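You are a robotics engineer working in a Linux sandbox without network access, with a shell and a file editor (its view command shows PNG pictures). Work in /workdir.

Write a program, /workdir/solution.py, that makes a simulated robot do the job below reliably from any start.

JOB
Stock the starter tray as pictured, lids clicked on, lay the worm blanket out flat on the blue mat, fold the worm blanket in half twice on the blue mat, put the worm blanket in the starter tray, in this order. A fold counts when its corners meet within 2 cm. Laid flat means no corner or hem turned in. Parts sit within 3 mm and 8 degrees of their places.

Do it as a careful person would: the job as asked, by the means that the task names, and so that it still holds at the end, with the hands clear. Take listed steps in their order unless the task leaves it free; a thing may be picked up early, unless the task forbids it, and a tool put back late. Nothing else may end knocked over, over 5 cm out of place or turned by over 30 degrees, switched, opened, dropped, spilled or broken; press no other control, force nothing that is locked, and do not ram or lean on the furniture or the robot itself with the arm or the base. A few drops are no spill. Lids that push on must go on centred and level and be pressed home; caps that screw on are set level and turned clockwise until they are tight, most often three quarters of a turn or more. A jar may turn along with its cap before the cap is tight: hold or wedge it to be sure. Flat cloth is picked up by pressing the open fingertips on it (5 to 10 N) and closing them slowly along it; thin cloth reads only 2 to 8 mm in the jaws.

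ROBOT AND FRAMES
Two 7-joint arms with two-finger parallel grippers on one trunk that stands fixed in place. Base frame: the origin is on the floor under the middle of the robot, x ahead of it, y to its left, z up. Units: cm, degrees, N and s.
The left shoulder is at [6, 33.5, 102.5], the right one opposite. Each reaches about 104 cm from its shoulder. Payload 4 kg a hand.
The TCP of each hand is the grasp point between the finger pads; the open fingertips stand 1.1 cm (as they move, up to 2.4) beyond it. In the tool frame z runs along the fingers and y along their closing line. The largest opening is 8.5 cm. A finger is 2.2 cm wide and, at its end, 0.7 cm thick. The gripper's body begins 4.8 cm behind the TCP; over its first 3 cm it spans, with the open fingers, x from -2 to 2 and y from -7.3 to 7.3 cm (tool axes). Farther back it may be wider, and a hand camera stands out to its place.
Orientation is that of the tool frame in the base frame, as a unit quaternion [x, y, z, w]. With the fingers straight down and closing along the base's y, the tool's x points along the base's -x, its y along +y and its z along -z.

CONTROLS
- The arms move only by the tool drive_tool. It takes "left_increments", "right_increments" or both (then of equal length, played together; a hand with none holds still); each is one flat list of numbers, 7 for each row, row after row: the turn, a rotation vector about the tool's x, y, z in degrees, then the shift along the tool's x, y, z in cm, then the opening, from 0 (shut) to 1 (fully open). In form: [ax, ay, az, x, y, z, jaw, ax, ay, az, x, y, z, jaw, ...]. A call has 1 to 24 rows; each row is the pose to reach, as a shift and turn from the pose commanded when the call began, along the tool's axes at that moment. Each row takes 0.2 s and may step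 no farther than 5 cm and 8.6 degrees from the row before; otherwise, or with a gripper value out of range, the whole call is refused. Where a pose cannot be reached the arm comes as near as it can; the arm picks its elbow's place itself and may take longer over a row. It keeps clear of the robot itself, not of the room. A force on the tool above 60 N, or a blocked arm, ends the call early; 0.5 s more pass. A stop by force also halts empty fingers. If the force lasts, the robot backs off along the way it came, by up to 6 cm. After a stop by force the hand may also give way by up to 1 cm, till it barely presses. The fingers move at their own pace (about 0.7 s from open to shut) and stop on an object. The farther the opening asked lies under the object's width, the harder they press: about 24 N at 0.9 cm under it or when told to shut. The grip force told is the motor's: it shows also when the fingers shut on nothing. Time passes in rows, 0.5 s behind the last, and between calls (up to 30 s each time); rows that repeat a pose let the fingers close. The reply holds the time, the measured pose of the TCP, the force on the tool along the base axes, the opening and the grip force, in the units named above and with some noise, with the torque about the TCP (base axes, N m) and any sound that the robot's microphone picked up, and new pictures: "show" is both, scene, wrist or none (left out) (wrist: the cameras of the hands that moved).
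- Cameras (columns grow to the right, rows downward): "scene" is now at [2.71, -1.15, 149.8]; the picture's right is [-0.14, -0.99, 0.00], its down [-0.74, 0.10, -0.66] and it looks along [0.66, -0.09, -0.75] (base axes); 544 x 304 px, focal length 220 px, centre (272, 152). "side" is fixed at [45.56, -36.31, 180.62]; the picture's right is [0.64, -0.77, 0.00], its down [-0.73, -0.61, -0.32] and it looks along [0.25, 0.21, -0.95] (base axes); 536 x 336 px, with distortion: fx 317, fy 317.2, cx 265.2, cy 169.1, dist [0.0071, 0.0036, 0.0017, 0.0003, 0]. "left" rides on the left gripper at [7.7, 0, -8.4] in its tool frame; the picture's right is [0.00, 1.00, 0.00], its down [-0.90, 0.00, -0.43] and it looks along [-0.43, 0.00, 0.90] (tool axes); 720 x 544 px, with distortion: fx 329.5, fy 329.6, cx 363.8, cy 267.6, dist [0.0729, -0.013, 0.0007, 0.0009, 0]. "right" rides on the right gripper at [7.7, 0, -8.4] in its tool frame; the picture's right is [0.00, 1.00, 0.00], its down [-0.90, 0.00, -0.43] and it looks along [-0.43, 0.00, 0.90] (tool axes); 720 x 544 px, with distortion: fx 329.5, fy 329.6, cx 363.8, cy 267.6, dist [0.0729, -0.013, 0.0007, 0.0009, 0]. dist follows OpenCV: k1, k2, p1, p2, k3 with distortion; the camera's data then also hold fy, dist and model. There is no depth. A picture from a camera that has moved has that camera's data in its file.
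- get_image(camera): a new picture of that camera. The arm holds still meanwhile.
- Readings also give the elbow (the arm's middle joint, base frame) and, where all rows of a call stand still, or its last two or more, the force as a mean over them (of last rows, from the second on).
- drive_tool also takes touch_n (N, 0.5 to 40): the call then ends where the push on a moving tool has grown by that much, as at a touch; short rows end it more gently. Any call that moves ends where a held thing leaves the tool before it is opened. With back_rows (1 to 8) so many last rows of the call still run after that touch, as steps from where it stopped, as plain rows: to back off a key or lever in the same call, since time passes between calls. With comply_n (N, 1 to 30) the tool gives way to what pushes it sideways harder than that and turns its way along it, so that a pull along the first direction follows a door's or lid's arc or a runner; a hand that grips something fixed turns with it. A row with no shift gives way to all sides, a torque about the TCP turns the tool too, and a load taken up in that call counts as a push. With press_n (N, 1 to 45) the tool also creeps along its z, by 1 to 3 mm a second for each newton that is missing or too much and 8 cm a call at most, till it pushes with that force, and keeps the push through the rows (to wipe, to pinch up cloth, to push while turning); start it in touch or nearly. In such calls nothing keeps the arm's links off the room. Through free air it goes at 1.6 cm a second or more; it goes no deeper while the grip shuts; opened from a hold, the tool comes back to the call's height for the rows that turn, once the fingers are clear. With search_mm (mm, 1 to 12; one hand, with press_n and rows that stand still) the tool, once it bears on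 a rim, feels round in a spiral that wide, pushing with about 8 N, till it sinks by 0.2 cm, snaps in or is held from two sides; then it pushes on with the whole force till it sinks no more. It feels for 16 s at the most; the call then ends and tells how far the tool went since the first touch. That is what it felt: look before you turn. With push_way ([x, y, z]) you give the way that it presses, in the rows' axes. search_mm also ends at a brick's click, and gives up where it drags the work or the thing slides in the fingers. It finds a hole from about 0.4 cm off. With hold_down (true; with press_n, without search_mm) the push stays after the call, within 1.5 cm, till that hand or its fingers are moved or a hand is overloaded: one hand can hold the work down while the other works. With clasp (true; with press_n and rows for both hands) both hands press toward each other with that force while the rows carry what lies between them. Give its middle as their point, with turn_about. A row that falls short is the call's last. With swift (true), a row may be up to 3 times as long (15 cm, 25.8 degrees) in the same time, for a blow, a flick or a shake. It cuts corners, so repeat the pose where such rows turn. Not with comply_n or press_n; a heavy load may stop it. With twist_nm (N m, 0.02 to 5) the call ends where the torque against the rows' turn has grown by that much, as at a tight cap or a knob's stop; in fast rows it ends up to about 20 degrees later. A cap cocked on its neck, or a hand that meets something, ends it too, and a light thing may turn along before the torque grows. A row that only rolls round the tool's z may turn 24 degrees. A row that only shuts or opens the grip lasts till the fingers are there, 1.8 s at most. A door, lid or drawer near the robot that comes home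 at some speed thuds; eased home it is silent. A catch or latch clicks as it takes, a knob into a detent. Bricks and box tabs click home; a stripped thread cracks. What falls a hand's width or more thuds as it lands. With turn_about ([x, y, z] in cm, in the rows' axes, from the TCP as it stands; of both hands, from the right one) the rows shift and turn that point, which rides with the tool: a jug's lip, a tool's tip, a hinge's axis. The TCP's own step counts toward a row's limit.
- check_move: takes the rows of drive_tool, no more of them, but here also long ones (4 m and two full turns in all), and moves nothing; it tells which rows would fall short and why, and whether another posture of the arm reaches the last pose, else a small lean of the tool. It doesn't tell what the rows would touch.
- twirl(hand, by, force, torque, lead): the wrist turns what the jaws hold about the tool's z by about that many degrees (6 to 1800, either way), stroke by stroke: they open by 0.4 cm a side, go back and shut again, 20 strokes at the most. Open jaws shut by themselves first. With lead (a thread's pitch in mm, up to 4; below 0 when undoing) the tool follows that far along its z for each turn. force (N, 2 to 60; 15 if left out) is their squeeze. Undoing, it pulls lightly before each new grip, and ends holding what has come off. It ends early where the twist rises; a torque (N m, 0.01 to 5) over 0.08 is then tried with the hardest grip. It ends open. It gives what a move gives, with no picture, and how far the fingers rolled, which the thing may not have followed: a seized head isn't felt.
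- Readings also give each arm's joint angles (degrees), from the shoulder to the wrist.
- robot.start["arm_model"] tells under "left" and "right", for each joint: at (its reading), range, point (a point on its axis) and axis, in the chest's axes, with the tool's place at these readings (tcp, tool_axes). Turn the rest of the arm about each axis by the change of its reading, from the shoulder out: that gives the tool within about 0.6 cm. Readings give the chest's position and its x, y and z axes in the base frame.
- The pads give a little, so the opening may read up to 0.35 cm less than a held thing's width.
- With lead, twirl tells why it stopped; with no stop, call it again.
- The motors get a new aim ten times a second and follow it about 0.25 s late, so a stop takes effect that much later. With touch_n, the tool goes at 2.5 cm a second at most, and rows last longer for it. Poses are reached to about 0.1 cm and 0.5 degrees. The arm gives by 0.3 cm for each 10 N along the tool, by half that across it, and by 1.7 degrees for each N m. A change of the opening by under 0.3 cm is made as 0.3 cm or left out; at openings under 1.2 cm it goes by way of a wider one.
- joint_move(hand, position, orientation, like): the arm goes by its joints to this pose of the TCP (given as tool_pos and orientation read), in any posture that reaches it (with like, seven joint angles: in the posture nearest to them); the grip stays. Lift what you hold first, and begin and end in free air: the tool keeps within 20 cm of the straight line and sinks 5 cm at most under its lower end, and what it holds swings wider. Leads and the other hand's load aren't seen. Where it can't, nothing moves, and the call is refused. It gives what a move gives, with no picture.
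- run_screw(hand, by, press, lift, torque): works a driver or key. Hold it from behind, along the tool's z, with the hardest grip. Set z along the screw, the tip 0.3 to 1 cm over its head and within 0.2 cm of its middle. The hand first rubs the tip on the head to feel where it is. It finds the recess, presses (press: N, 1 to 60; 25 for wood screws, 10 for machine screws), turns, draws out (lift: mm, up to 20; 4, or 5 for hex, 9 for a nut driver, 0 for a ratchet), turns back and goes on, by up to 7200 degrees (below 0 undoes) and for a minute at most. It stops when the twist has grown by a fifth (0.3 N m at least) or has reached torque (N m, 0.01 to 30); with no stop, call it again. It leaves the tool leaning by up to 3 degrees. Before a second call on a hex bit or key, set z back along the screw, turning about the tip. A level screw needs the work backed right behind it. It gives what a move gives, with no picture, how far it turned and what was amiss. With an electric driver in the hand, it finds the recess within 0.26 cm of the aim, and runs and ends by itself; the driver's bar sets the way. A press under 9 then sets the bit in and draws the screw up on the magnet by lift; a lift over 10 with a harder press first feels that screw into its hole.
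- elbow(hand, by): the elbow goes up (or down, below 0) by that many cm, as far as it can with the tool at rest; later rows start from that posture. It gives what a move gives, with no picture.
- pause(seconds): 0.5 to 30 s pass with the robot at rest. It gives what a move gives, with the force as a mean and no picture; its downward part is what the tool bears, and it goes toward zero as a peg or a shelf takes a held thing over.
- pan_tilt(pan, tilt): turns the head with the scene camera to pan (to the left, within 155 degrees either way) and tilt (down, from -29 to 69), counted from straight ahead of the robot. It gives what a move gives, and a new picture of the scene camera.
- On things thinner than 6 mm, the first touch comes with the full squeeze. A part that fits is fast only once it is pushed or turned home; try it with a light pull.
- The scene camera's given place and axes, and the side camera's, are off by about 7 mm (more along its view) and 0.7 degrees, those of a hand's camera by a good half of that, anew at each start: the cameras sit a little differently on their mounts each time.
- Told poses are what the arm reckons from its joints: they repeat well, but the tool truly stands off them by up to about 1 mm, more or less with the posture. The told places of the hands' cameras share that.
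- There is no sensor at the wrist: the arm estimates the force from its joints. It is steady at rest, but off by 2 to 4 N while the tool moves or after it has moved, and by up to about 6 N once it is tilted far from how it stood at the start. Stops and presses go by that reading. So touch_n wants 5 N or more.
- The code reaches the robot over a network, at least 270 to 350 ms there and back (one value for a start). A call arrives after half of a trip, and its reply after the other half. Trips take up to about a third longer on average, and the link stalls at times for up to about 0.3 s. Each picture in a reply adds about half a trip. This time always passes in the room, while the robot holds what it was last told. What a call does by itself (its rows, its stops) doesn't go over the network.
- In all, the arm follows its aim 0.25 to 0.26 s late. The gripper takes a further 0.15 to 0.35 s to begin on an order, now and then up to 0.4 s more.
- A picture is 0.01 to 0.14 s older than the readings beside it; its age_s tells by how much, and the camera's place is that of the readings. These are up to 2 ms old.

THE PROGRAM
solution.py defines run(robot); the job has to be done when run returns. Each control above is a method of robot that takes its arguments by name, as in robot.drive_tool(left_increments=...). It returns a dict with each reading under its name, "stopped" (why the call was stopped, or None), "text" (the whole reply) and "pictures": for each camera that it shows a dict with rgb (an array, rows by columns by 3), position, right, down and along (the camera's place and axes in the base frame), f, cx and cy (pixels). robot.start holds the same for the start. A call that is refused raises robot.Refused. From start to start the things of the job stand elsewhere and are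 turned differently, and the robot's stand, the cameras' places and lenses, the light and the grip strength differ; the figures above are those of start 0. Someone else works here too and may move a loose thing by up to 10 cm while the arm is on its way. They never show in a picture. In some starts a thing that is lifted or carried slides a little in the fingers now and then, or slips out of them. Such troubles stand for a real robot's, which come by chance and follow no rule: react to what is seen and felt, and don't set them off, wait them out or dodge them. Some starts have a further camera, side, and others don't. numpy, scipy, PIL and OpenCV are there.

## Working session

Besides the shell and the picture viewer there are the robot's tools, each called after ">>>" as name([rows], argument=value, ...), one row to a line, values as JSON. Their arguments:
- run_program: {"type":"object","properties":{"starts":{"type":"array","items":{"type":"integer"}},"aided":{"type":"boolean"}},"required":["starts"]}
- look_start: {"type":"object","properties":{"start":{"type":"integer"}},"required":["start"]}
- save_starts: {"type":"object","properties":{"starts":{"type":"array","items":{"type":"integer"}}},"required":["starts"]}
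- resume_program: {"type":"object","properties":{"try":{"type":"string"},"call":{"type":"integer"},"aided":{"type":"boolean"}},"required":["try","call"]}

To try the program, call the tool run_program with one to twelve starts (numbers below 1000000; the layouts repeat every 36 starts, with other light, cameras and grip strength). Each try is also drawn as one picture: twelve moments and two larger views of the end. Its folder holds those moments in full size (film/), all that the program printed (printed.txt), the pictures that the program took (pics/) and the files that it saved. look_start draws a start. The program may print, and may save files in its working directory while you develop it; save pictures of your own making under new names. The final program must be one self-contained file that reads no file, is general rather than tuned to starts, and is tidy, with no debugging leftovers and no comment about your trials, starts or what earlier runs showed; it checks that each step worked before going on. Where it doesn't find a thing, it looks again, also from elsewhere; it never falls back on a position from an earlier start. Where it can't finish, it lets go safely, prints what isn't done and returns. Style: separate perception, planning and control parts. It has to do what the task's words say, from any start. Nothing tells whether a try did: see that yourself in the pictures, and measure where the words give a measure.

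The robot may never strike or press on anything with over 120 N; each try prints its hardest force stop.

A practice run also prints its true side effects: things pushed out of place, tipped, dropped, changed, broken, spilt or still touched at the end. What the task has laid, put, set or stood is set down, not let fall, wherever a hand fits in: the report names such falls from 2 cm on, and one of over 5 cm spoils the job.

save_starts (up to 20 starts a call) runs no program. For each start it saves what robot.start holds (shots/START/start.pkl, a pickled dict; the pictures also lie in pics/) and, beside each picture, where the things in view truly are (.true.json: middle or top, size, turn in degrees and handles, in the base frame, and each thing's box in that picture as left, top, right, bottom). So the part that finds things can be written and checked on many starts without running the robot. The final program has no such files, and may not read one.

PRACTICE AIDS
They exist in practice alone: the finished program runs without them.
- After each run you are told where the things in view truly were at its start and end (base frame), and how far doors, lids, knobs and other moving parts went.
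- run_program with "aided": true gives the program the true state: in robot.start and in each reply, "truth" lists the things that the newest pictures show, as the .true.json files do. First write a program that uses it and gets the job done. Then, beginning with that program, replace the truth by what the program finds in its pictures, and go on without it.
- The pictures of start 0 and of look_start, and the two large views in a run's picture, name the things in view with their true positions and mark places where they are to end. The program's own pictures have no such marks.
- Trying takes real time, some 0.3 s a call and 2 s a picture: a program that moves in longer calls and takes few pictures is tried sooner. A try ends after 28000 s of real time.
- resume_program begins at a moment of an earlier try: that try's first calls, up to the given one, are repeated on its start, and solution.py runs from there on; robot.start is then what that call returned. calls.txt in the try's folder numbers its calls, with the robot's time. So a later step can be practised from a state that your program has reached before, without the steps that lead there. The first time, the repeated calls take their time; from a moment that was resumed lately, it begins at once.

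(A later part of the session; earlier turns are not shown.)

```bash
cd /workdir; cat src/70_blanket.py
```

```text
# ======================================================================== the job: the blanket

FLAT, HALVED, QUARTERED = (SHORT, LONG), (SHORT, 18.4), (13.3, 18.4)    # depth and width of the blanket
HOVER = 4.0             # height of the toes for a close look


class ClothHands:
    """Looking at the blanket, taking it and laying it down."""

    MAT_AREA = (45, 100, -25, 45)
    SURVEYS = {"left": (((63, 11, 109), 0, 15), ((56, 11, 116), 0, 25)),
               "right": (((62, 3, 106), 20, 20), ((56, 0, 114), 20, 28))}

    def __init__(self, arms, stocker):
        self.arms = arms
        self.stocker = stocker
        self.mat = None
        self.misses = []
        self.view = None        # the last picture of the whole mat

    @property
    def finder(self):
        return BlanketFinder(self.mat, self.stocker.rings)

    @property
    def site(self):
        stocker = self.stocker
        return Site(self.mat, posts(stocker.rings, stocker.table) + stocker.seated_parts(), self.misses)

    def view_from(self, hand, tcp, yaw, pitch):
        self.arms.go(hand, tcp, hand_axes(yaw, pitch), FULL_OPEN)
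        return self.arms.look(hand)

    def find_mat(self):
        """Find the mat with the right camera, and by its border the seat of the left one."""
        views = {}
        for hand in reversed(HANDS):
            self.arms.rest(OTHER[hand])
            views[hand] = [self.view_from(hand, *spot) for spot in self.SURVEYS[hand]]
        for view in views["right"] + views["left"]:
            mat = find_mat(view, self.stocker.table + MAT_THICK, self.MAT_AREA)
            seated = mat and seat_on_mat(mat, views["right"], views["left"])
            if seated:
                self.mat, self.arms.mount["left"] = seated
                return
        raise Trouble("the blue mat was not found")

    def survey(self):
        """The outline on the mat, or None."""
        self.arms.rest("right")
        for spot in self.SURVEYS["left"]:
            self.view = self.view_from("left", *spot)
            outline = self.finder.outline(self.view)
            if outline:
                return outline
        return None

    def survey_bay(self):
        """The outline in the tray, or None."""
        self.arms.rest("left")
        middle, along, inward = tray_frame(self.stocker.rings)
        over = xyz(middle + 16 * inward - 7 * along, self.mat.z + 26)
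        return self.finder.packet(self.view_from("right", over, 0, 15))

    def approach(self, pinches):
        return {hand: [pinch.pose(self.mat.z + up) for up in (14, HOVER)] for hand, pinch in pinches.items()}

    def aim(self, pinches):
        """Hover over the places and correct each by a close look."""
        arms = self.arms
        arms.move(self.approach(pinches))
        for hand, pinch in pinches.items():
            if dist(arms.tcp(hand), pinch.pose(self.mat.z + HOVER)[0]) > 2:
                self.missed(pinch, "a place on the blanket is out of reach")
            if pinch.kind != "middle":
                find = self.finder.tip if pinch.kind == "tip" else self.finder.edge
                place = find(arms.look(hand, close=True), pinch.place, pinch.inward)
                if place is None:
                    self.missed(pinch, "the blanket is not where it was seen")
                pinch.place = place

    def missed(self, pinch, why):
        self.misses.append(pinch.place)
        raise Trouble(why)

    def touch_down(self, pinches, force):
        self.arms.move({hand: [pinch.pose(self.mat.z + up) for up in (2.5, 0.7)] for hand, pinch in pinches.items()},
                       step=1.2, touch_n=10)
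        self.arms.press_down(pinches, force, 4)

    def close_on(self, pinches):
        """Close the fingers, which stand on the blanket, and lift it a little."""
        shifts = {hand: pinch.shift * pinch.inward for hand, pinch in pinches.items()}
        attempt(lambda: self.arms.slide(shifts, 6, jaw=0, least_rows=8, hold=1), 2)
        self.arms.rise(pinches, 0.9, hold=3)
        for hand, pinch in pinches.items():
            if not self.holds(hand):
                self.missed(pinch, "the fingers did not catch the blanket")
        self.misses.clear()

    def take(self, pinches):
        self.aim(pinches)
        self.touch_down(pinches, 6)
        self.close_on(pinches)

    def holds(self, hand):
        return self.arms.jaw[hand] < 1 and self.arms.width(hand) > 0.08

    def check_held(self, hands):
        if not all(self.holds(hand) for hand in hands):
            raise Trouble("the blanket slipped out of the fingers")

    def let_go(self, hands, away=(0, 0)):
        self.arms.shift({hand: xyz(away, 0.6) for hand in hands}, jaw=3.8, least_rows=5, hold=1)
        self.arms.rise(hands, 11, step=2.5)

    def unpinch(self, hands):
        """Open the fingers while they press on the blanket, which draws out the ridge between them."""
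        self.arms.press_down(hands, 4, 5)
        self.arms.press_down(hands, 4, 7, jaw=4.6)
        self.arms.rise(hands, 11, step=2.5)

    def held_bar(self):
        return Bar.between({hand: self.arms.toe(hand) for hand in HANDS})

    def held_yaws(self):
        return {hand: self.arms.yaw(hand) - self.held_bar().angle for hand in HANDS}

    def tauten(self, middle, longest, pitches=(LEAN, LEAN)):
        """Lift the blanket to middle and move the hands apart till it is taut between them."""
        held, yaws = self.held_bar(), self.held_yaws()
        slack = Bar(middle, self.mat.angle + 90, min(held.span, longest - 3))
        self.arms.move(bar_paths([held, slack], yaws, pitches), step=3, hold=2)
        apart = {hand: xyz(SIDE[hand] * way(slack.angle), 0) for hand in HANDS}
        if self.arms.shift({hand: (longest - slack.span) / 2 * apart[hand] for hand in HANDS}, step=0.35, touch_n=6):
            self.arms.shift({hand: -0.3 * apart[hand] for hand in HANDS})
        self.check_held(HANDS)

    def lay(self, laying):
        yaws = self.held_yaws()
        lifting = [self.held_bar()] + laying.lifting + laying.lowering[:1]
        self.arms.move(bar_paths(lifting, yaws, laying.pitches), step=1.35 * laying.step, hold=4)
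        self.check_held(HANDS)
        self.arms.move(bar_paths(laying.lowering, yaws, laying.pitches), step=laying.step)

    def bring_low(self, hands):
        """Bring what hangs in these hands down over the mat, each hand on its own side."""
        arms, z = self.arms, self.mat.z
        places = {hand: self.mat.at(-8, 10 * SIDE[hand] - 1) for hand in hands}
        high = max(z + 10, *(arms.toe(hand)[2] for hand in hands))
        arms.move({hand: [toe_pose(hand, xyz(place, up), -SIDE[hand] * 45, 25) for up in (high, z + 2.5)]
                   for hand, place in places.items()}, step=3.5)

    def back_off(self):
        """After trouble: lay down what still hangs in the fingers, and take the hands away."""
        arms = self.arms
        for hand in HANDS:
            if not self.holds(hand) or arms.toe(hand)[2] < self.mat.z + 4:
                arms.grip([hand], max(arms.jaw[hand], 3.8), least_rows=3)
        holding = [hand for hand in HANDS if self.holds(hand)]
        for hand in HANDS:
            if hand not in holding:
                arms.go(hand, xyz(arms.tcp(hand), max(arms.tcp(hand)[2], self.mat.z + 15)), step=3)
                arms.rest(hand)
        if holding:
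            self.bring_low(holding)
            self.let_go(holding)
            arms.rest(*holding)


class Folder(ClothHands):
    """Lays the blanket out, folds it and packs it."""

    STEPS = ("laying the blanket out flat", "the first fold", "the second fold", "putting the blanket in the tray")

    def __init__(self, arms, stocker):
        super().__init__(arms, stocker)
        self.done = 0           # steps that hold so far
        self.openings = 0       # in all
        self.spreads = 0        # since the last opening
        self.doubled = False    # the blanket lies as an opening has left it
        self.body = 0           # as the blanket was last spread
        self.wipes = []         # hems still to be wiped after that

    # ---- laying out

    def show_tail(self, hand):
        """Let the blanket hang from one hand and trail over the mat.

        Returns its lowest point, and about how far that is from the fingers along the cloth.
        """
        arms, free = self.arms, OTHER[hand]
        for height in (28, 14):
            arms.rest(free)
            lifting, drawing = plan_strip(hand, self.mat, height)
            arms.move({hand: [(arms.tcp(hand) + 12 * UP, None, None)] + lifting}, step=4, hold=2)
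            self.check_held([hand])
            arms.move(drawing, step=2.5)
            strip = self.finder.outline(arms.look(free))
            if strip:
                tail = strip.outermost(self.mat.angle + 90 * SIDE[free])
                trail = SIDE[hand] * (arms.toe(hand)[1] - tail.place[1])
                if trail > 14:
                    return tail, height + trail - 7
        raise Trouble("the blanket's lowest point was not found")

    def take_tail(self, hand):
        """Take the lowest point of what hangs from the other hand. Returns how far the two holds are apart."""
        def step():
            tail, length = self.show_tail(OTHER[hand])
            pinch = plan_tail_pinch(hand, tail, self.site)
            if pinch is None:
                raise Trouble("the blanket's lowest point lies too near other things")
            self.take({hand: pinch})
            return length

        def recover():
            self.let_go([hand])
            self.check_held([OTHER[hand]])

        return attempt(step, 2, recover)

    def take_diagonal(self, pinch):
        """Pass the blanket from hand to hand by its lowest point, till it is taut between opposite corners."""
        hand = pinch.hand
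        self.arms.rest(OTHER[hand])
        self.take({hand: pinch})
        for needed in (39.3, 39.3, 38.5, 37):
            if self.take_tail(OTHER[hand]) > needed - 2:
                self.tauten(xyz(self.mat.at(-6, -3), self.mat.z + 22), 40.5)
                if self.held_bar().span > needed:
                    return
            self.bring_low(HANDS)
            self.let_go([hand])
            hand = OTHER[hand]
        raise Trouble("two opposite corners were not found")

    def open_up(self, pinch):
        """Hang the blanket by its diagonal and lay it down doubled, which shows the other two corners."""
        self.openings += 1
        self.spreads, self.doubled, self.body, self.wipes = 0, False, 0, []
        if pinch is None:
            raise Trouble("the blanket lies where the fingers cannot take it")
        self.take_diagonal(pinch)
        self.lay(plan_doubling(self.mat, self.held_bar()))
        self.let_go(HANDS)
        self.doubled = True

    def spread(self, pinches, body):
        """Lift the blanket by a long hem and lay it out."""
        self.spreads += 1
        self.take(pinches)
        self.doubled, self.body, self.wipes = False, body, [-body, body, -body, body]
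        pitches = [pinches[hand].pitch for hand in HANDS]
        self.tauten(xyz(self.mat.at(-2, -1), self.mat.z + 18), LONG - 1.5, pitches)
        self.lay(plan_spreading(self.mat, self.held_bar(), body, pitches))
        self.unpinch(HANDS)

    def wipe(self, strokes):
        """Smooth the blanket with the shut fingertips."""
        self.arms.move({hand: [toe_pose(hand, xyz(place, self.mat.z + up), radial(hand, place), jaw=0)
                               for up in (12, 3, 1.2)] for hand, (place, _) in strokes.items()})
        self.arms.press_down(HANDS, 5, 4)
        self.arms.slide({hand: shift for hand, (_, shift) in strokes.items()}, 4, step=0.5)
        self.arms.rise(HANDS, 11, step=2.5)

    def lies_as(self, sheet, size, slack):
        return sheet.misfit(*size) < slack and abs(sheet.angle) < 15 and self.mat.margin(sheet.places).min() > 0

    def choose_hem(self, outline):
        """The best way to take a long hem that the arms can reach, or None."""
        hems = outline.outer_hems() if outline.cover > np.interp(self.spreads, (1, 6), (0.6, 0.85)) else []
        if self.doubled and self.spreads < 2 and not hems:
            hems = self.finder.upper_hems(self.view, outline)
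        plans = plan_hems(hems, outline, self.site, self.body)[:3]
        return next((plan for plan in plans if self.arms.can_move(self.approach(plan[0]))), None)

    def lay_flat(self):
        """Open the blanket up, spread it and smooth it, each as often as it takes."""
        while self.openings < 12 and self.spreads < 14:
            outline = self.survey()
            if outline is None:
                self.open_up(self.pinch_in_tray())
                continue
            sheet, ease = Sheet(outline), min(self.spreads, 8)
            if outline.cover > 0.975 - 0.003 * ease and self.lies_as(sheet, FLAT, 1.1 + 0.08 * ease):
                return
            if self.wipes and sheet.misfit(*FLAT) < (3.0 if len(self.wipes) > 2 else 1.8):
                self.wipe(plan_wipe(sheet, self.mat, self.wipes.pop(0)))
                continue
            hem = self.choose_hem(outline)
            if hem:
                self.spread(*hem)
            else:
                folded = min(sheet.misfit(*HALVED), sheet.misfit(*QUARTERED)) < 3.5
                self.open_up(plan_first_pinch(outline, self.site, self.openings % 3 < 2 and not folded))
        raise Trouble("the blanket would not lie flat")

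    def pinch_in_tray(self):
        outline = self.survey_bay()
        if outline is None:
            raise Trouble("the blanket was not found")
        return self.site.best(middle_pinches("right", outline))[0]

    # ---- folding and packing

    def expect(self, size, slack):
        """The blanket as the steps so far should have left it; otherwise they have to be done again."""
        outline = self.survey()
        if outline is None or not self.lies_as(Sheet(outline), size, slack):
            self.done = 0
            raise Trouble("the blanket does not lie as it should")
        return Sheet(outline)

    def fold_across(self):
        """Lift the blanket by its middle line, so that the halves hang together, and lay it down."""
        pinches = plan_first_fold(self.expect(FLAT, 2.0))
        self.arms.go("left", xyz(self.mat.at(0.5, 4.5), self.mat.z + 28), hand_axes(0, 28))
        self.take(pinches)
        laying = plan_first_laying(self.mat, self.held_bar())
        self.lay(laying)
        self.let_go(HANDS, -1.2 * laying.back)

    def take_both_hems(self, pinch):
        """Draw the upper hem back, rock the fingertips onto the lower layer and pinch that; it bears the upper."""
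        arms, hand = self.arms, pinch.hand
        self.aim({hand: pinch})
        self.touch_down({hand: pinch}, 5)
        arms.slide({hand: 1.9 * pinch.inward}, 4, step=0.35)
        lower = self.finder.edge(arms.look(hand, close=True), pinch.place + pinch.inward, pinch.inward)
        footing = 1.0 if lower is None else (arms.toe(hand)[:2] - lower) @ pinch.inward
        if footing < 0.6:
            arms.slide({hand: min(0.9 - footing, 1.4) * pinch.inward}, 4, step=0.35)
        toe = arms.toe(hand) + 2 * TOE[0] * -arms.axes(hand)[2, 0] * UP
        arms.move({hand: [toe_pose(hand, toe, pinch.yaw, pitch) for pitch in (0, 12, 24)]}, least_rows=3,
                  press_n=5, push_way=(arms.axes(hand).T @ -UP).tolist())
        self.close_on({hand: pinch})
        arms.rise([hand], 1.3, hold=1)
        if self.finder.breadth(arms.look(hand, close=True), pinch.place, pinch.inward) > SHORT - 2:
            arms.rise([hand], -1.8)
            self.unpinch([hand])
            raise Trouble("the lower layer was not caught")

    def fold_again(self):
        """The same for the folded blanket, the other way across."""
        pinches = plan_second_fold(self.expect(HALVED, 1.4))
        self.take_both_hems(pinches["left"])
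        self.take({"right": pinches["right"]})
        laying = plan_second_laying(self.mat, self.held_bar())
        self.lay(laying)
        self.let_go(HANDS, -1.2 * laying.back)

    def pack(self):
        self.arms.rest("left")
        self.stocker.follow_tray()
        self.take(plan_packet_pinches(self.expect(QUARTERED, 1.3)))
        laying = plan_packing(self.stocker.rings, self.held_bar())
        self.lay(laying)
        self.let_go(HANDS, -1.2 * laying.back)
        outline = self.survey_bay()
        if outline is None or Sheet(outline).misfit(*QUARTERED) > 2.2:
            self.done = 0
            raise Trouble("the blanket does not lie well in the tray")

    def work(self):
        def remaining_steps():
            for step in (self.lay_flat, self.fold_across, self.fold_again, self.pack)[self.done:]:
                step()
                self.done += 1

        attempt(self.find_mat, 2)
        attempt(remaining_steps, 14, lambda: attempt(self.back_off, 3))
```

```bash
cd /workdir; cat src/45_plan_cloth.py; cat src/30_cloth.py
```

```text
# ======================================================================== planning: the blanket

TOE = np.array([-1.1, 0, TIP])      # the edge of the leaning fingertips that touches first, in tool axes
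LEAN = 20                           # of the fingers, wherever the reach allows it
FLAT_AHEAD = -2.2                   # of the flat blanket's middle from the mat's


def toe_axes(hand, toe, yaw, pitch, roll=0, level=True):
    """The tool axes nearest to yaw, pitch and roll that keep the toe in easy reach, and how far off they are.

    Roll points the fingers away from the robot. A level hand turns rather than rolls, so that both
    fingertips meet the mat; any other rolls rather than turns, so that what it holds is not twisted.
    """
    outward = wrap(radial(hand, toe) - yaw)
    give, tips = grid(np.arange(70), np.arange(66 - pitch)).reshape(-1, 2).T
    turns, rolls = max(abs(outward) - 100, 0) + give * level, give * (not level)
    angles = np.stack([yaw + np.sign(outward) * turns, np.sign(outward) * (roll + rolls), -pitch - tips], axis=-1)
    axes = Rotation.from_euler("ZXY", angles, degrees=True).as_matrix() * [1, -1, -1]
    beyond = dist(toe - axes @ (TOE + WRIST_BACK * UP), SHOULDER[hand]) - EASY_REACH
    strain = np.sqrt(turns ** 2 + rolls ** 2 + 1.5 * tips ** 2) + 50 * np.maximum(beyond, 0)
    return axes[strain.argmin()], strain.min()


def toe_pose(hand, toe, yaw, pitch=LEAN, jaw=None, roll=0, level=True):
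    """A hand that leans the other way is raised, so that the fingertips' front edge is at the toe's height."""
    axes = toe_axes(hand, toe, yaw, pitch, roll, level)[0]
    return toe - axes @ [TOE[0], 0, tip_length(jaw or 0)] + max(2 * TOE[0] * axes[2, 0], 0) * UP, axes, jaw


@dataclass
class Pinch:
    """The open fingertips are pressed on the blanket and closed, so that it rises between them."""
    hand: str
    kind: str               # what lies at place: "tip", "edge", or "middle" of the blanket
    place: np.ndarray
    inward: np.ndarray
    depth: float            # of the toe, from place along inward
    yaw: float
    pitch: float
    opening: float
    shift: float = -0.15    # of the hand along inward while the fingers close
    roll: float = 0.0
    aside: float = 0.0      # of the toe, to the left of inward

    @property
    def toe(self):
        return self.place + self.depth * self.inward + self.aside * square(self.inward)

    def pose(self, z):
        return toe_pose(self.hand, xyz(self.toe, z), self.yaw, self.pitch, self.opening, self.roll)


@dataclass
class Site:
    """Where the fingers may go down."""
    mat: Mat
    obstacles: list
    misses: list            # places where a pinch has failed

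    def cost(self, pinch):
        """How awkward a pinch is; infinite where it would come near other things."""
        ahead, left = self.mat.local(pinch.toe)
        if abs(ahead + 1.2) > self.mat.half[0] or left > self.mat.half[1] + 0.5:
            return np.inf
        if clearance(*pinch.pose(self.mat.z), self.obstacles) < 0.2:
            return np.inf
        strain = toe_axes(pinch.hand, xyz(pinch.toe, self.mat.z), pinch.yaw, pinch.pitch)[1]
        return (strain / 25) ** 2 + 8 * sum(dist(pinch.place, place) < 2.5 for place in self.misses)

    def best(self, options):
        """Of (pinch, cost of its own) options the best pinch, or None, and its whole cost."""
        costs = [self.cost(pinch) + cost for pinch, cost in options]
        return (options[np.argmin(costs)][0], min(costs)) if np.isfinite(costs).any() else (None, np.inf)


def corner_pinches(hand, corner, clean=False):
    """The two ways to take a corner: facing into it, and out of it.

    At a clean corner the fingers stand beside the edges and push them up. Elsewhere they stand on the
    blanket, which takes only the top layer.
    """
    yaw, where = heading(corner.inward), (hand, "tip", corner.place, corner.inward)
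    if clean:
        return [Pinch(*where, -0.2, yaw, -15, 4.4), Pinch(*where, 1.9, yaw + 180, LEAN, 4.4)]
    return [Pinch(*where, 2.8, yaw, LEAN, 4.6), Pinch(*where, 3.2, yaw + 180, LEAN, 4.6)]


def middle_pinches(hand, outline):
    """Options for taking the top layer anywhere, best a few fingers inside the outline."""
    return [(Pinch(hand, "middle", place, way(yaw), 0, yaw, LEAN, 5.5), abs(outline.depth(place) - 4))
            for place in outline.inside() for yaw in [radial(hand, place)]]


def plan_first_pinch(outline, site, by_end):
    """An end of a heap is most likely a corner. Layers that cling together part best from inside."""
    ends = [(pinch, 3 * rank + (hand != HANDS[rank])) for rank, end in enumerate(outline.ends())
            for hand in HANDS for pinch in corner_pinches(hand, end)]
    middles = [(pinch, cost + (7 if by_end else -30)) for pinch, cost in middle_pinches("right", outline)]
    return site.best(ends + middles)[0]


def plan_tail_pinch(hand, tail, site):
    return site.best([(pinch, 0) for pinch in corner_pinches(hand, tail)])[0]


def plan_hems(hems, outline, site, last_body):
    """Ways to take these hems, the most promising first, each as (pinches, body).

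    body is 1 if the blanket lies on the robot's side of the hem, else -1. A hem that hung free when
    the blanket was last spread is the cleaner one.
    """
    plans = []
    for a, b, doubt in hems:
        left, right = sorted((a, b), key=lambda corner: -corner.place @ way(80))
        body = int(np.sign(cross2(left.place - right.place, outline.centre - right.place)))
        best = {hand: site.best([(pinch, min(corner.flaw, 8) / 2)
                                 for pinch in corner_pinches(hand, corner, corner.flaw < 5)])
                for hand, corner in zip(HANDS, (left, right))}
        cost = sum(cost for _, cost in best.values()) + doubt + max(LONG - dist(a.place, b.place), 0) / 2
        if abs(wrap(heading(left.place - right.place) - 80)) < 65 and cost < 45:
            plans.append((cost + 7 * (body == last_body), {hand: best[hand][0] for hand in HANDS}, body))
    return [plan[1:] for plan in sorted(plans, key=lambda plan: plan[0])]


def plan_wipe(sheet, mat, side):
    """Strokes (from, by) that draw the far (1) or the near (-1) corners apart and outward.

    They tow the blanket along, which also rolls out what is turned under at the other hem.
    """
    corners = (sheet.far_left, sheet.far_right) if side > 0 else (sheet.near_left, sheet.near_right)
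    across = unit(corners[0].place - corners[1].place)
    tow = np.clip(1.2 - side * (mat.local(sheet.outline.centre)[0] - FLAT_AHEAD), 1, 3.5)
    return {hand: (corner.place + 2.6 * corner.inward, 1.2 * SIDE[hand] * across - tow * side * square(across))
            for hand, corner in zip(HANDS, corners)}


def plan_first_fold(sheet):
    """Pinches at the middles of the long hems. The half that is laid under takes up a little more."""
    ahead = unit(sheet.far - sheet.near)
    far, near = (place + 0.4 * square(ahead) for place in (sheet.far, sheet.near))
    return {"left": Pinch("left", "edge", far, -ahead, 2.0, heading(ahead), 28, 4.0),
            "right": Pinch("right", "edge", near, ahead, 1.3, heading(ahead), 22, 4.0)}


def plan_second_fold(sheet):
    """Pinches at the middles of the open hems, on the left, and of the first crease.

    At the hems the fingers lean back, and their front edge comes down on the upper layer.
    """
    across = unit(sheet.left - sheet.right)
    return {"left": Pinch("left", "edge", sheet.left, -across, -0.65, heading(-across), -12, 3.8),
            "right": Pinch("right", "edge", sheet.right, across, 1.3, heading(across), 28, 3.8)}


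def plan_packet_pinches(sheet):
    """Pinches across the second crease, near its ends; the finger that stands on the packet stays put."""
    across = unit(sheet.near_left.place - sheet.near_right.place)
    return {hand: Pinch(hand, "edge", corner.place - 3.0 * SIDE[hand] * across, -square(across), -0.1,
                        heading(-SIDE[hand] * across), 26, 4.2, shift=1.7, roll=9, aside=1.2 * SIDE[hand])
            for hand, corner in zip(HANDS, (sheet.near_left, sheet.near_right))}


def plan_strip(hand, mat, height):
    """Poses that hang the blanket from one hand, and paths that draw its lowest point out under the other."""
    def pose(left, up, yaw, pitch):
        return toe_pose(hand, xyz(mat.at(-9.5, SIDE[hand] * left - 4), mat.z + up), -SIDE[hand] * yaw, pitch)

    watching = xyz(mat.at(-16, -SIDE[hand] * 14 - 4), mat.z + 30), hand_axes(0, 15), FULL_OPEN
    return [pose(-18, height + 19, 50, 40)], {
        hand: [pose(-16, height + 12, 50, 40), pose(3, height + 4, 70, 32), pose(22.5, height, 85, 25)],
        OTHER[hand]: [(None, None, None)] * 2 + [watching]}


@dataclass
class Bar:
    """The two toes with the blanket between them. The angle is that of the way from the right toe to the left."""
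    middle: np.ndarray
    angle: float
    span: float

    @classmethod
    def between(cls, toes):
        across = (toes["left"] - toes["right"])[:2]
        return cls((toes["left"] + toes["right"]) / 2, heading(across), np.linalg.norm(across))

    def toe(self, hand):
        return self.middle + xyz(SIDE[hand] * self.span / 2 * way(self.angle), 0)

    def toward(self, other, share):
        return Bar(self.middle + share * (other.middle - self.middle),
                   self.angle + share * wrap(other.angle - self.angle), self.span + share * (other.span - self.span))


def bar_paths(bars, yaws, pitches):
    """Poses that take both toes from the first bar through the others; the yaws count from the bar's angle."""
    steps = [a.toward(b, share) for a, b in zip(bars, bars[1:])
             for count in [int(max(dist(a.toe(hand), b.toe(hand)) for hand in HANDS) // 12) + 1]
             for share in np.arange(1, count + 1) / count]
    return {hand: [toe_pose(hand, bar.toe(hand), bar.angle + yaws[hand], pitch, level=False) for bar in steps]
            for hand, pitch in zip(HANDS, pitches)}


@dataclass
class Laying:
    """The blanket is lifted till it hangs free, then lowered while the hands draw it out."""
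    lifting: list           # bars
    end: Bar                # on the surface, under the last place of the toes
    back: np.ndarray        # the way that the blanket trails
    course: tuple           # (way still to go, height) of the toes
    step: float
    pitches: tuple = (LEAN, LEAN)

    @property
    def lowering(self):
        return [replace(self.end, middle=self.end.middle + xyz(ahead * self.back, up)) for ahead, up in self.course]


def plan_doubling(mat, held):
    """From the diagonal: lay the blanket down doubled, with the other two corners ahead."""
    return Laying([], Bar(xyz(mat.at(-15, -3.5), mat.z), mat.angle + 90, held.span), way(mat.angle),
                  ((25, 27), (25, 22), (5, 5), (0, 1.5)), 2.4)


def plan_spreading(mat, held, body, pitches):
    """From a long hem: lay the blanket out a little beyond its place on the mat."""
    def bar(ahead, up):
        return Bar(xyz(mat.at(FLAT_AHEAD + ahead, 0), mat.z + up), mat.angle + 90, held.span)

    run = 30.5 if body > 0 else 29.0
    return Laying([bar(0, SHORT + 2.4)], bar(body * (SHORT / 2 - 0.2), 0), -body * way(mat.angle),
                  ((run, SHORT + 2.4), (run, SHORT - 1.5), (4, 3), (0, 0.6)), 2.4, pitches)


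def plan_first_laying(mat, held):
    """From the middle line: lay the two halves down together, the crease on the right."""
    top = Bar(xyz(held.middle, mat.z + 18.8), held.angle, held.span + 0.2)
    return Laying([top], Bar(xyz(mat.at(-3.7, -12), mat.z), mat.angle, top.span), way(mat.angle + 90),
                  ((21.3, 18.8), (21.3, 17.2), (15.3, 14.1), (3, 2.2), (0, 0.9)), 1.8)


def plan_second_laying(mat, held):
    """From the middle line of the folded blanket: lay it down with the new crease toward the robot."""
    top = Bar(xyz(held.middle, mat.z + 13.9), held.angle, held.span + 0.2)
    end = Bar(xyz(mat.at(-11.5, mat.local(held.middle)[1]), mat.z), mat.angle + 90, top.span)
    return Laying([top], end, way(mat.angle),
                  ((20.4, 13.9), (20.4, 12.3), (17.4, 10.9), (8.4, 8.9), (2.5, 2.2), (0, 0.9)), 1.5, (28, 28))


def plan_packing(rings, held):
    """Carry the packet over the tray's wall and lay it down in the middle of the big bay."""
    middle, along, inward = tray_frame(rings)
    floor = min(ring[2] for ring in rings.values())

    def bar(place, up):
        return Bar(xyz(place, floor + up), heading(inward), held.span + 0.2)

    lifting = [bar(held.middle[:2] + 4 * along, 16), bar(middle + 32 * inward - 4 * along, 16)]
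    return Laying(lifting, bar(middle + 16.5 * inward - 4.6 * along, 0), along,
                  ((13.7, 16), (13.7, 12.1), (10.7, 10.7), (6.7, 8.7), (2.5, 2.2), (0, 1.0)), 1.5, (28, 18))

# ======================================================================== perception: mat and blanket

CELL = 0.1                  # of the charts, which show the table from straight above
MAT_THICK = 0.2
LONG, SHORT = 37.2, 27.2    # the blanket's hems


@dataclass
class Mat:
    centre: np.ndarray
    half: np.ndarray        # half its depth and half its width
    angle: float
    z: float

    @property
    def axes(self):
        return np.array([way(self.angle), square(way(self.angle))])

    def at(self, ahead, left):
        return self.centre + np.array([ahead, left]) @ self.axes

    def local(self, p):
        """How far ahead of the middle and to the left of it p lies."""
        return (p[..., :2] - self.centre) @ self.axes.T

    def margin(self, p):
        """How far inside the mat's border p lies."""
        return (self.half - np.abs(self.local(p))).min(axis=-1)

    def border(self):
        """Points along the straight parts of the border, and the outward ways there."""
        runs = np.linspace(-0.88, 0.88, 30)
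        sides = [(s, t, s, 0) for s in (1, -1) for t in runs] + [(t, s, 0, s) for s in (1, -1) for t in runs]
        sides = np.array(sides)
        return xyz(self.centre + (sides[:, :2] * self.half) @ self.axes, self.z), xyz(sides[:, 2:] @ self.axes, 0)


def chart_places(low, high):
    return grid(np.arange(low[0], high[0], CELL), np.arange(low[1], high[1], CELL))


def patches(mask, places, thinnest=3):
    """Outlines of the patches of a chart, the largest first; thinnest is in cells."""
    mask = cv2.morphologyEx(mask.astype(np.uint8), cv2.MORPH_OPEN, np.ones((thinnest, thinnest)))
    contours = sorted(cv2.findContours(mask, cv2.RETR_EXTERNAL, cv2.CHAIN_APPROX_NONE)[0], key=cv2.contourArea)
    return [places[c[:, 0, 1], c[:, 0, 0]] for c in reversed(contours)]


def area(polygon):
    """Positive for a polygon that runs counterclockwise."""
    return cross2(polygon, np.roll(polygon, -1, axis=0)).sum() / 2


def find_mat(view, z, region):
    places = chart_places(region[::2], region[1::2])
    blue = view.sample(view.paint("blue"), view.project(xyz(places, z))) > 0.5
    large = [patch for patch in patches(blue, places) if abs(area(patch)) > 60]
    if not large:
        return None
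    centre, size, angle = cv2.minAreaRect(np.concatenate(large).astype(np.float32))
    if min(size) < SHORT or max(size) < LONG:
        return None
    size = size if abs(wrap(angle, 180)) <= 45 else size[::-1]
    return Mat(np.array(centre), np.array(size) / 2, wrap(angle, 90), z)


def seat_on_mat(mat, seated, unseated):
    """From the mat's border as a seated camera and another one see it: the exact mat, and the other's seat."""
    def unpack(x):
        for view in unseated:
            view.remount(x[:6])
        return Mat(x[6:8], x[8:10], x[10], mat.z)

    def marks_of(view, points, outward, span):
        uv = view.project(points)
        normals = unit(view.project(points + 0.1 * outward) - uv)
        pixels, strength = view.edges(uv, normals, span)
        inside, outside = (pixels + s * 3 * normals for s in (-1, 1))
        good = ((strength > 0.04) & (view.sample(view.paint("blue"), inside) > 0.5)
                & (view.sample(view.paint("white"), outside) > 0.5) & (view.sample(view.hsv[..., 2], outside) > 0.45))
        return view, good, pixels[good], normals[good]

    def residuals(x):
        points = unpack(x).border()[0]
        return np.concatenate([((view.project(points[good]) - pixels) * normals).sum(axis=-1)
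                               for view, good, pixels, normals in marks] + [2 * x[:6]])

    x = np.r_[np.zeros(6), mat.centre, mat.half, mat.angle]
    for span in (12, 4):
        marks = [marks_of(view, *unpack(x).border(), span) for view in seated + unseated]
        fit = least_squares(residuals, x, loss="soft_l1", f_scale=0.5)
        x = fit.x
    if min(good.sum() for _, good, _, _ in marks) < 25 or np.median(np.abs(fit.fun)) > 0.6:
        return None
    return unpack(x), x[:6]


def warmth(view, places, z):
    """How much redder than blue the picture is at these places; greenish things count as cold."""
    red, green, blue = np.moveaxis(view.sample(view.rgb, view.project(xyz(places, z))) + 0.01, -1, 0)
    return cv2.GaussianBlur(np.log(red / blue), (0, 0), 0.8) * (red > 0.98 * green)


class BlanketFinder:
    """Finds the blanket by its warm colour. The tray is of a like colour and is looked into apart."""

    def __init__(self, mat, rings):
        self.mat = mat
        self.rings = rings

    def chart(self, view, places):
        """At which of the places the blanket lies; the blue mat allows a lower threshold."""
        z = self.mat.z + 0.3
        foot = tray_corners(self.rings)
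        rim = xyz(foot, z + TRAY_WALL) - view.place
        hidden = ConvexHull(np.concatenate([foot, (view.place + rim * (z - view.place[2]) / rim[:, 2:])[:, :2]]))
        clear = (places @ hidden.equations[:, :2].T + hidden.equations[:, 2] > 0.5).any(axis=-1)
        return clear & (warmth(view, places, z) > np.where(self.mat.margin(places) > 0.3, 0.14, 0.3))

    def outline(self, view):
        """The outline on and about the mat, or None."""
        mat = self.mat
        places = chart_places(mat.centre - mat.half - (3, 12), mat.centre + mat.half + (3, 8))
        found = patches(self.chart(view, places), places)
        return Outline(found[0]) if found and abs(area(found[0])) > 40 else None

    def packet(self, view):
        """The outline in the tray's big bay, or None."""
        middle, along, inward = tray_frame(self.rings)
        places = middle + chart_places((-9.8, 4.0), (9.8, 28.8)) @ [along, inward]
        warm = np.clip(200 * warmth(view, places, self.mat.z + 0.8), 0, 255).astype(np.uint8)
        mask = cv2.threshold(warm, 0, 1, cv2.THRESH_OTSU)[1] > 0
        found = patches(binary_fill_holes(mask), places, 15)
        distinct = found and not mask.all() and np.median(warm[mask]) - np.median(warm[~mask]) > 45
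        return Outline(found[0]) if distinct and abs(area(found[0])) > 60 else None

    def edge(self, view, place, inward):
        """Where the edge near place really is, looking along inward; None if there is none."""
        depths = np.arange(2.5, -2.5, -0.02)
        lines = place + grid(depths, np.linspace(-1, 1, 21)) @ [inward, square(inward)]
        end = int(np.median(self.chart(view, lines).argmin(axis=0)))
        return place + depths[end] * inward if end else None

    def tip(self, view, place, inward):
        """The outermost point near place, or else the edge there; None if there is neither."""
        places = chart_places(place - 4, place + 4)
        for ring in patches(self.chart(view, places), places)[:1]:
            out = (place - ring) @ inward - 0.25 * np.abs(cross2(ring - place, inward))
            tip = ring[out > out.max() - 0.2].mean(axis=0) - 0.1 * inward
            if dist(tip, place) < 2.2:
                return tip
        return self.edge(view, place, inward)

    def breadth(self, view, place, inward):
        """From end to end along the edge at place, a little inside it."""
        runs = np.arange(5, 17, CELL)
        lines = [place + grid(np.arange(2.5, 4, CELL), side * runs) @ [inward, square(inward)] for side in (1, -1)]
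        return sum(runs[np.argmin(self.chart(view, line).mean(axis=0) > 0.5)] for line in lines)

    def seam(self, view, peak, toward):
        """How sharp a line runs over the blanket, some way from a corner and about toward another."""
        grey = np.log(view.rgb.mean(axis=-1) + 0.01)
        sharpness = []
        for along in way(heading(toward - peak) + np.arange(-20, 20.1, 1.0)).T:
            band = peak + grid(np.arange(9, 18, CELL), np.arange(-2.2, 2.2, 0.08)) @ [along, square(along)]
            inside = cv2.erode(self.chart(view, band).astype(np.uint8), np.ones((11, 17)))[:, 3:-3]
            shade = view.sample(grey, view.project(xyz(band, self.mat.z + 0.3)))
            sharpness.append(np.abs(((shade[:, :-6] + shade[:, 6:] - 2 * shade[:, 3:-3]) * inside).mean(axis=0)).max())
        return max(sharpness) / 2

    def upper_hems(self, view, outline):
        """Of the blanket doubled along its diagonal: long hems that run over it, as (corner, corner, doubt)."""
        seams = [(a, b, self.seam(view, a.place, b.place)) for a, b in outline.long_chords()
                 if a.place[0] > b.place[0] + 7]
        return [(a, b, 0.3 / seam) for a, b, seam in seams if seam > 0.012]


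@dataclass
class Corner:
    place: np.ndarray
    inward: np.ndarray      # halfway between its two edges
    flaw: float             # 0 for a sharp right angle with straight edges
    index: int              # along the outline


class Outline:
    """The blanket from above: points running counterclockwise, one CELL apart."""

    def __init__(self, contour):
        ring = cv2.approxPolyDP(contour.astype(np.float32), 0.9 * CELL, True)[:, 0].astype(float)
        ring = ring if area(ring) > 0 else ring[::-1]
        ring = np.concatenate([ring, ring[:1]])
        run = np.r_[0, np.cumsum(dist(ring[1:], ring[:-1]))]
        steps = np.arange(0, run[-1], CELL)
        self.points = np.stack([np.interp(steps, run, ring[:, k]) for k in (0, 1)], axis=-1)
        self.centre = self.points.mean(axis=0)
        self.cover = area(self.points) / (LONG * SHORT)

    def stretch(self, start, stop):
        """The points from one index to another, counterclockwise."""
        count = len(self.points)
        return self.points[np.arange(start, start + (stop - start) % count + 1) % count]

    def corner(self, index):
        place = self.points[index]
        edges, feet, wobble = [], [], 0
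        for part in (self.stretch(index + 8, index + 55), self.stretch(index - 55, index - 8)):
            foot = part.mean(axis=0)
            edge = np.linalg.svd(part - foot, full_matrices=False)[2][0]
            edges.append(edge * np.sign(edge @ (foot - place)))
            feet.append(foot)
            wobble = max(wobble, np.abs(cross2(part - foot, edge)).max())
        inward = unit(square(edges[0]) - square(edges[1]) + edges[0] + edges[1])
        blunt = max(cross2(edges[0], place - feet[0]), 0) + max(cross2(place - feet[1], edges[1]), 0)
        angle = (heading(edges[1]) - heading(edges[0])) % 360
        return Corner(place, inward, abs(angle - 90) / 15 + wobble / 0.25 + blunt / 0.3, index)

    def corners(self):
        """All that sticks out at less than 130 degrees, in order along the outline."""
        back, on = (np.roll(self.points, k, axis=0) - self.points for k in (25, -25))
        angles = np.degrees(np.arctan2(cross2(on, back), (on * back).sum(axis=-1))) % 360
        kept = []
        for index in np.argsort(angles):
            if angles[index] < 130 and all(dist(self.points[index], self.points[k]) > 3 for k in kept):
                kept.append(index)
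        return [self.corner(index) for index in sorted(kept)]

    def outermost(self, angle):
        return self.corner((self.points @ way(angle)).argmax())

    def ends(self):
        """The two points that lie farthest apart, the left one first."""
        hull = ConvexHull(self.points).vertices
        pair = max(combinations(hull, 2), key=lambda pair: dist(*self.points[list(pair)]))
        ends = [replace(self.corner(index), inward=unit(self.centre - self.points[index])) for index in pair]
        return sorted(ends, key=lambda end: -end.place[1])

    def depth(self, place):
        """How far inside the outline place lies."""
        return cv2.pointPolygonTest(self.points.astype(np.float32), tuple(place), True)

    def inside(self):
        """Places well inside the outline."""
        places = chart_places(self.points.min(axis=0), self.points.max(axis=0))[::20, ::20].reshape(-1, 2)
        return [place for place in places if self.depth(place) > 1.5]

    def long_chords(self):
        return [(a, b) for a, b in permutations(self.corners(), 2) if LONG - 8 < dist(a.place, b.place) < LONG + 2]

    def outer_hems(self):
        """Long hems along the outline, as (corner, corner, doubt)."""
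        return [(a, b, self.bulge(a, b)) for a, b in self.long_chords() if self.bulge(a, b) < 4.5]

    def bulge(self, a, b):
        """How far the outline strays from the straight line between two corners."""
        return np.abs(cross2(self.stretch(a.index, b.index) - a.place, unit(b.place - a.place))).max()


class Sheet:
    """An outline taken as a rectangle that lies about square to the robot."""

    def __init__(self, outline):
        self.outline = outline
        self.angle = wrap(cv2.minAreaRect(outline.points.astype(np.float32))[2], 90)
        self.corners = [replace(outline.outermost(angle), inward=-way(angle))
                        for angle in self.angle + np.arange(45, 360, 90)]
        self.places = np.array([corner.place for corner in self.corners])
        self.far_left, self.near_left, self.near_right, self.far_right = self.corners
        self.left, self.near, self.right, self.far = (self.places + np.roll(self.places, -1, axis=0)) / 2

    def misfit(self, depth, width):
        """By how much it differs from a rectangle of that size."""
        sides = dist(self.places, np.roll(self.places, -1, axis=0)) - [depth, width, depth, width]
        skew = np.ptp(dist(self.places[:2], self.places[2:]))
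        bulges = [self.outline.bulge(self.corners[k - 1], self.corners[k]) for k in range(4)]
        return max(*np.abs(sides), skew / 2, *bulges)
```

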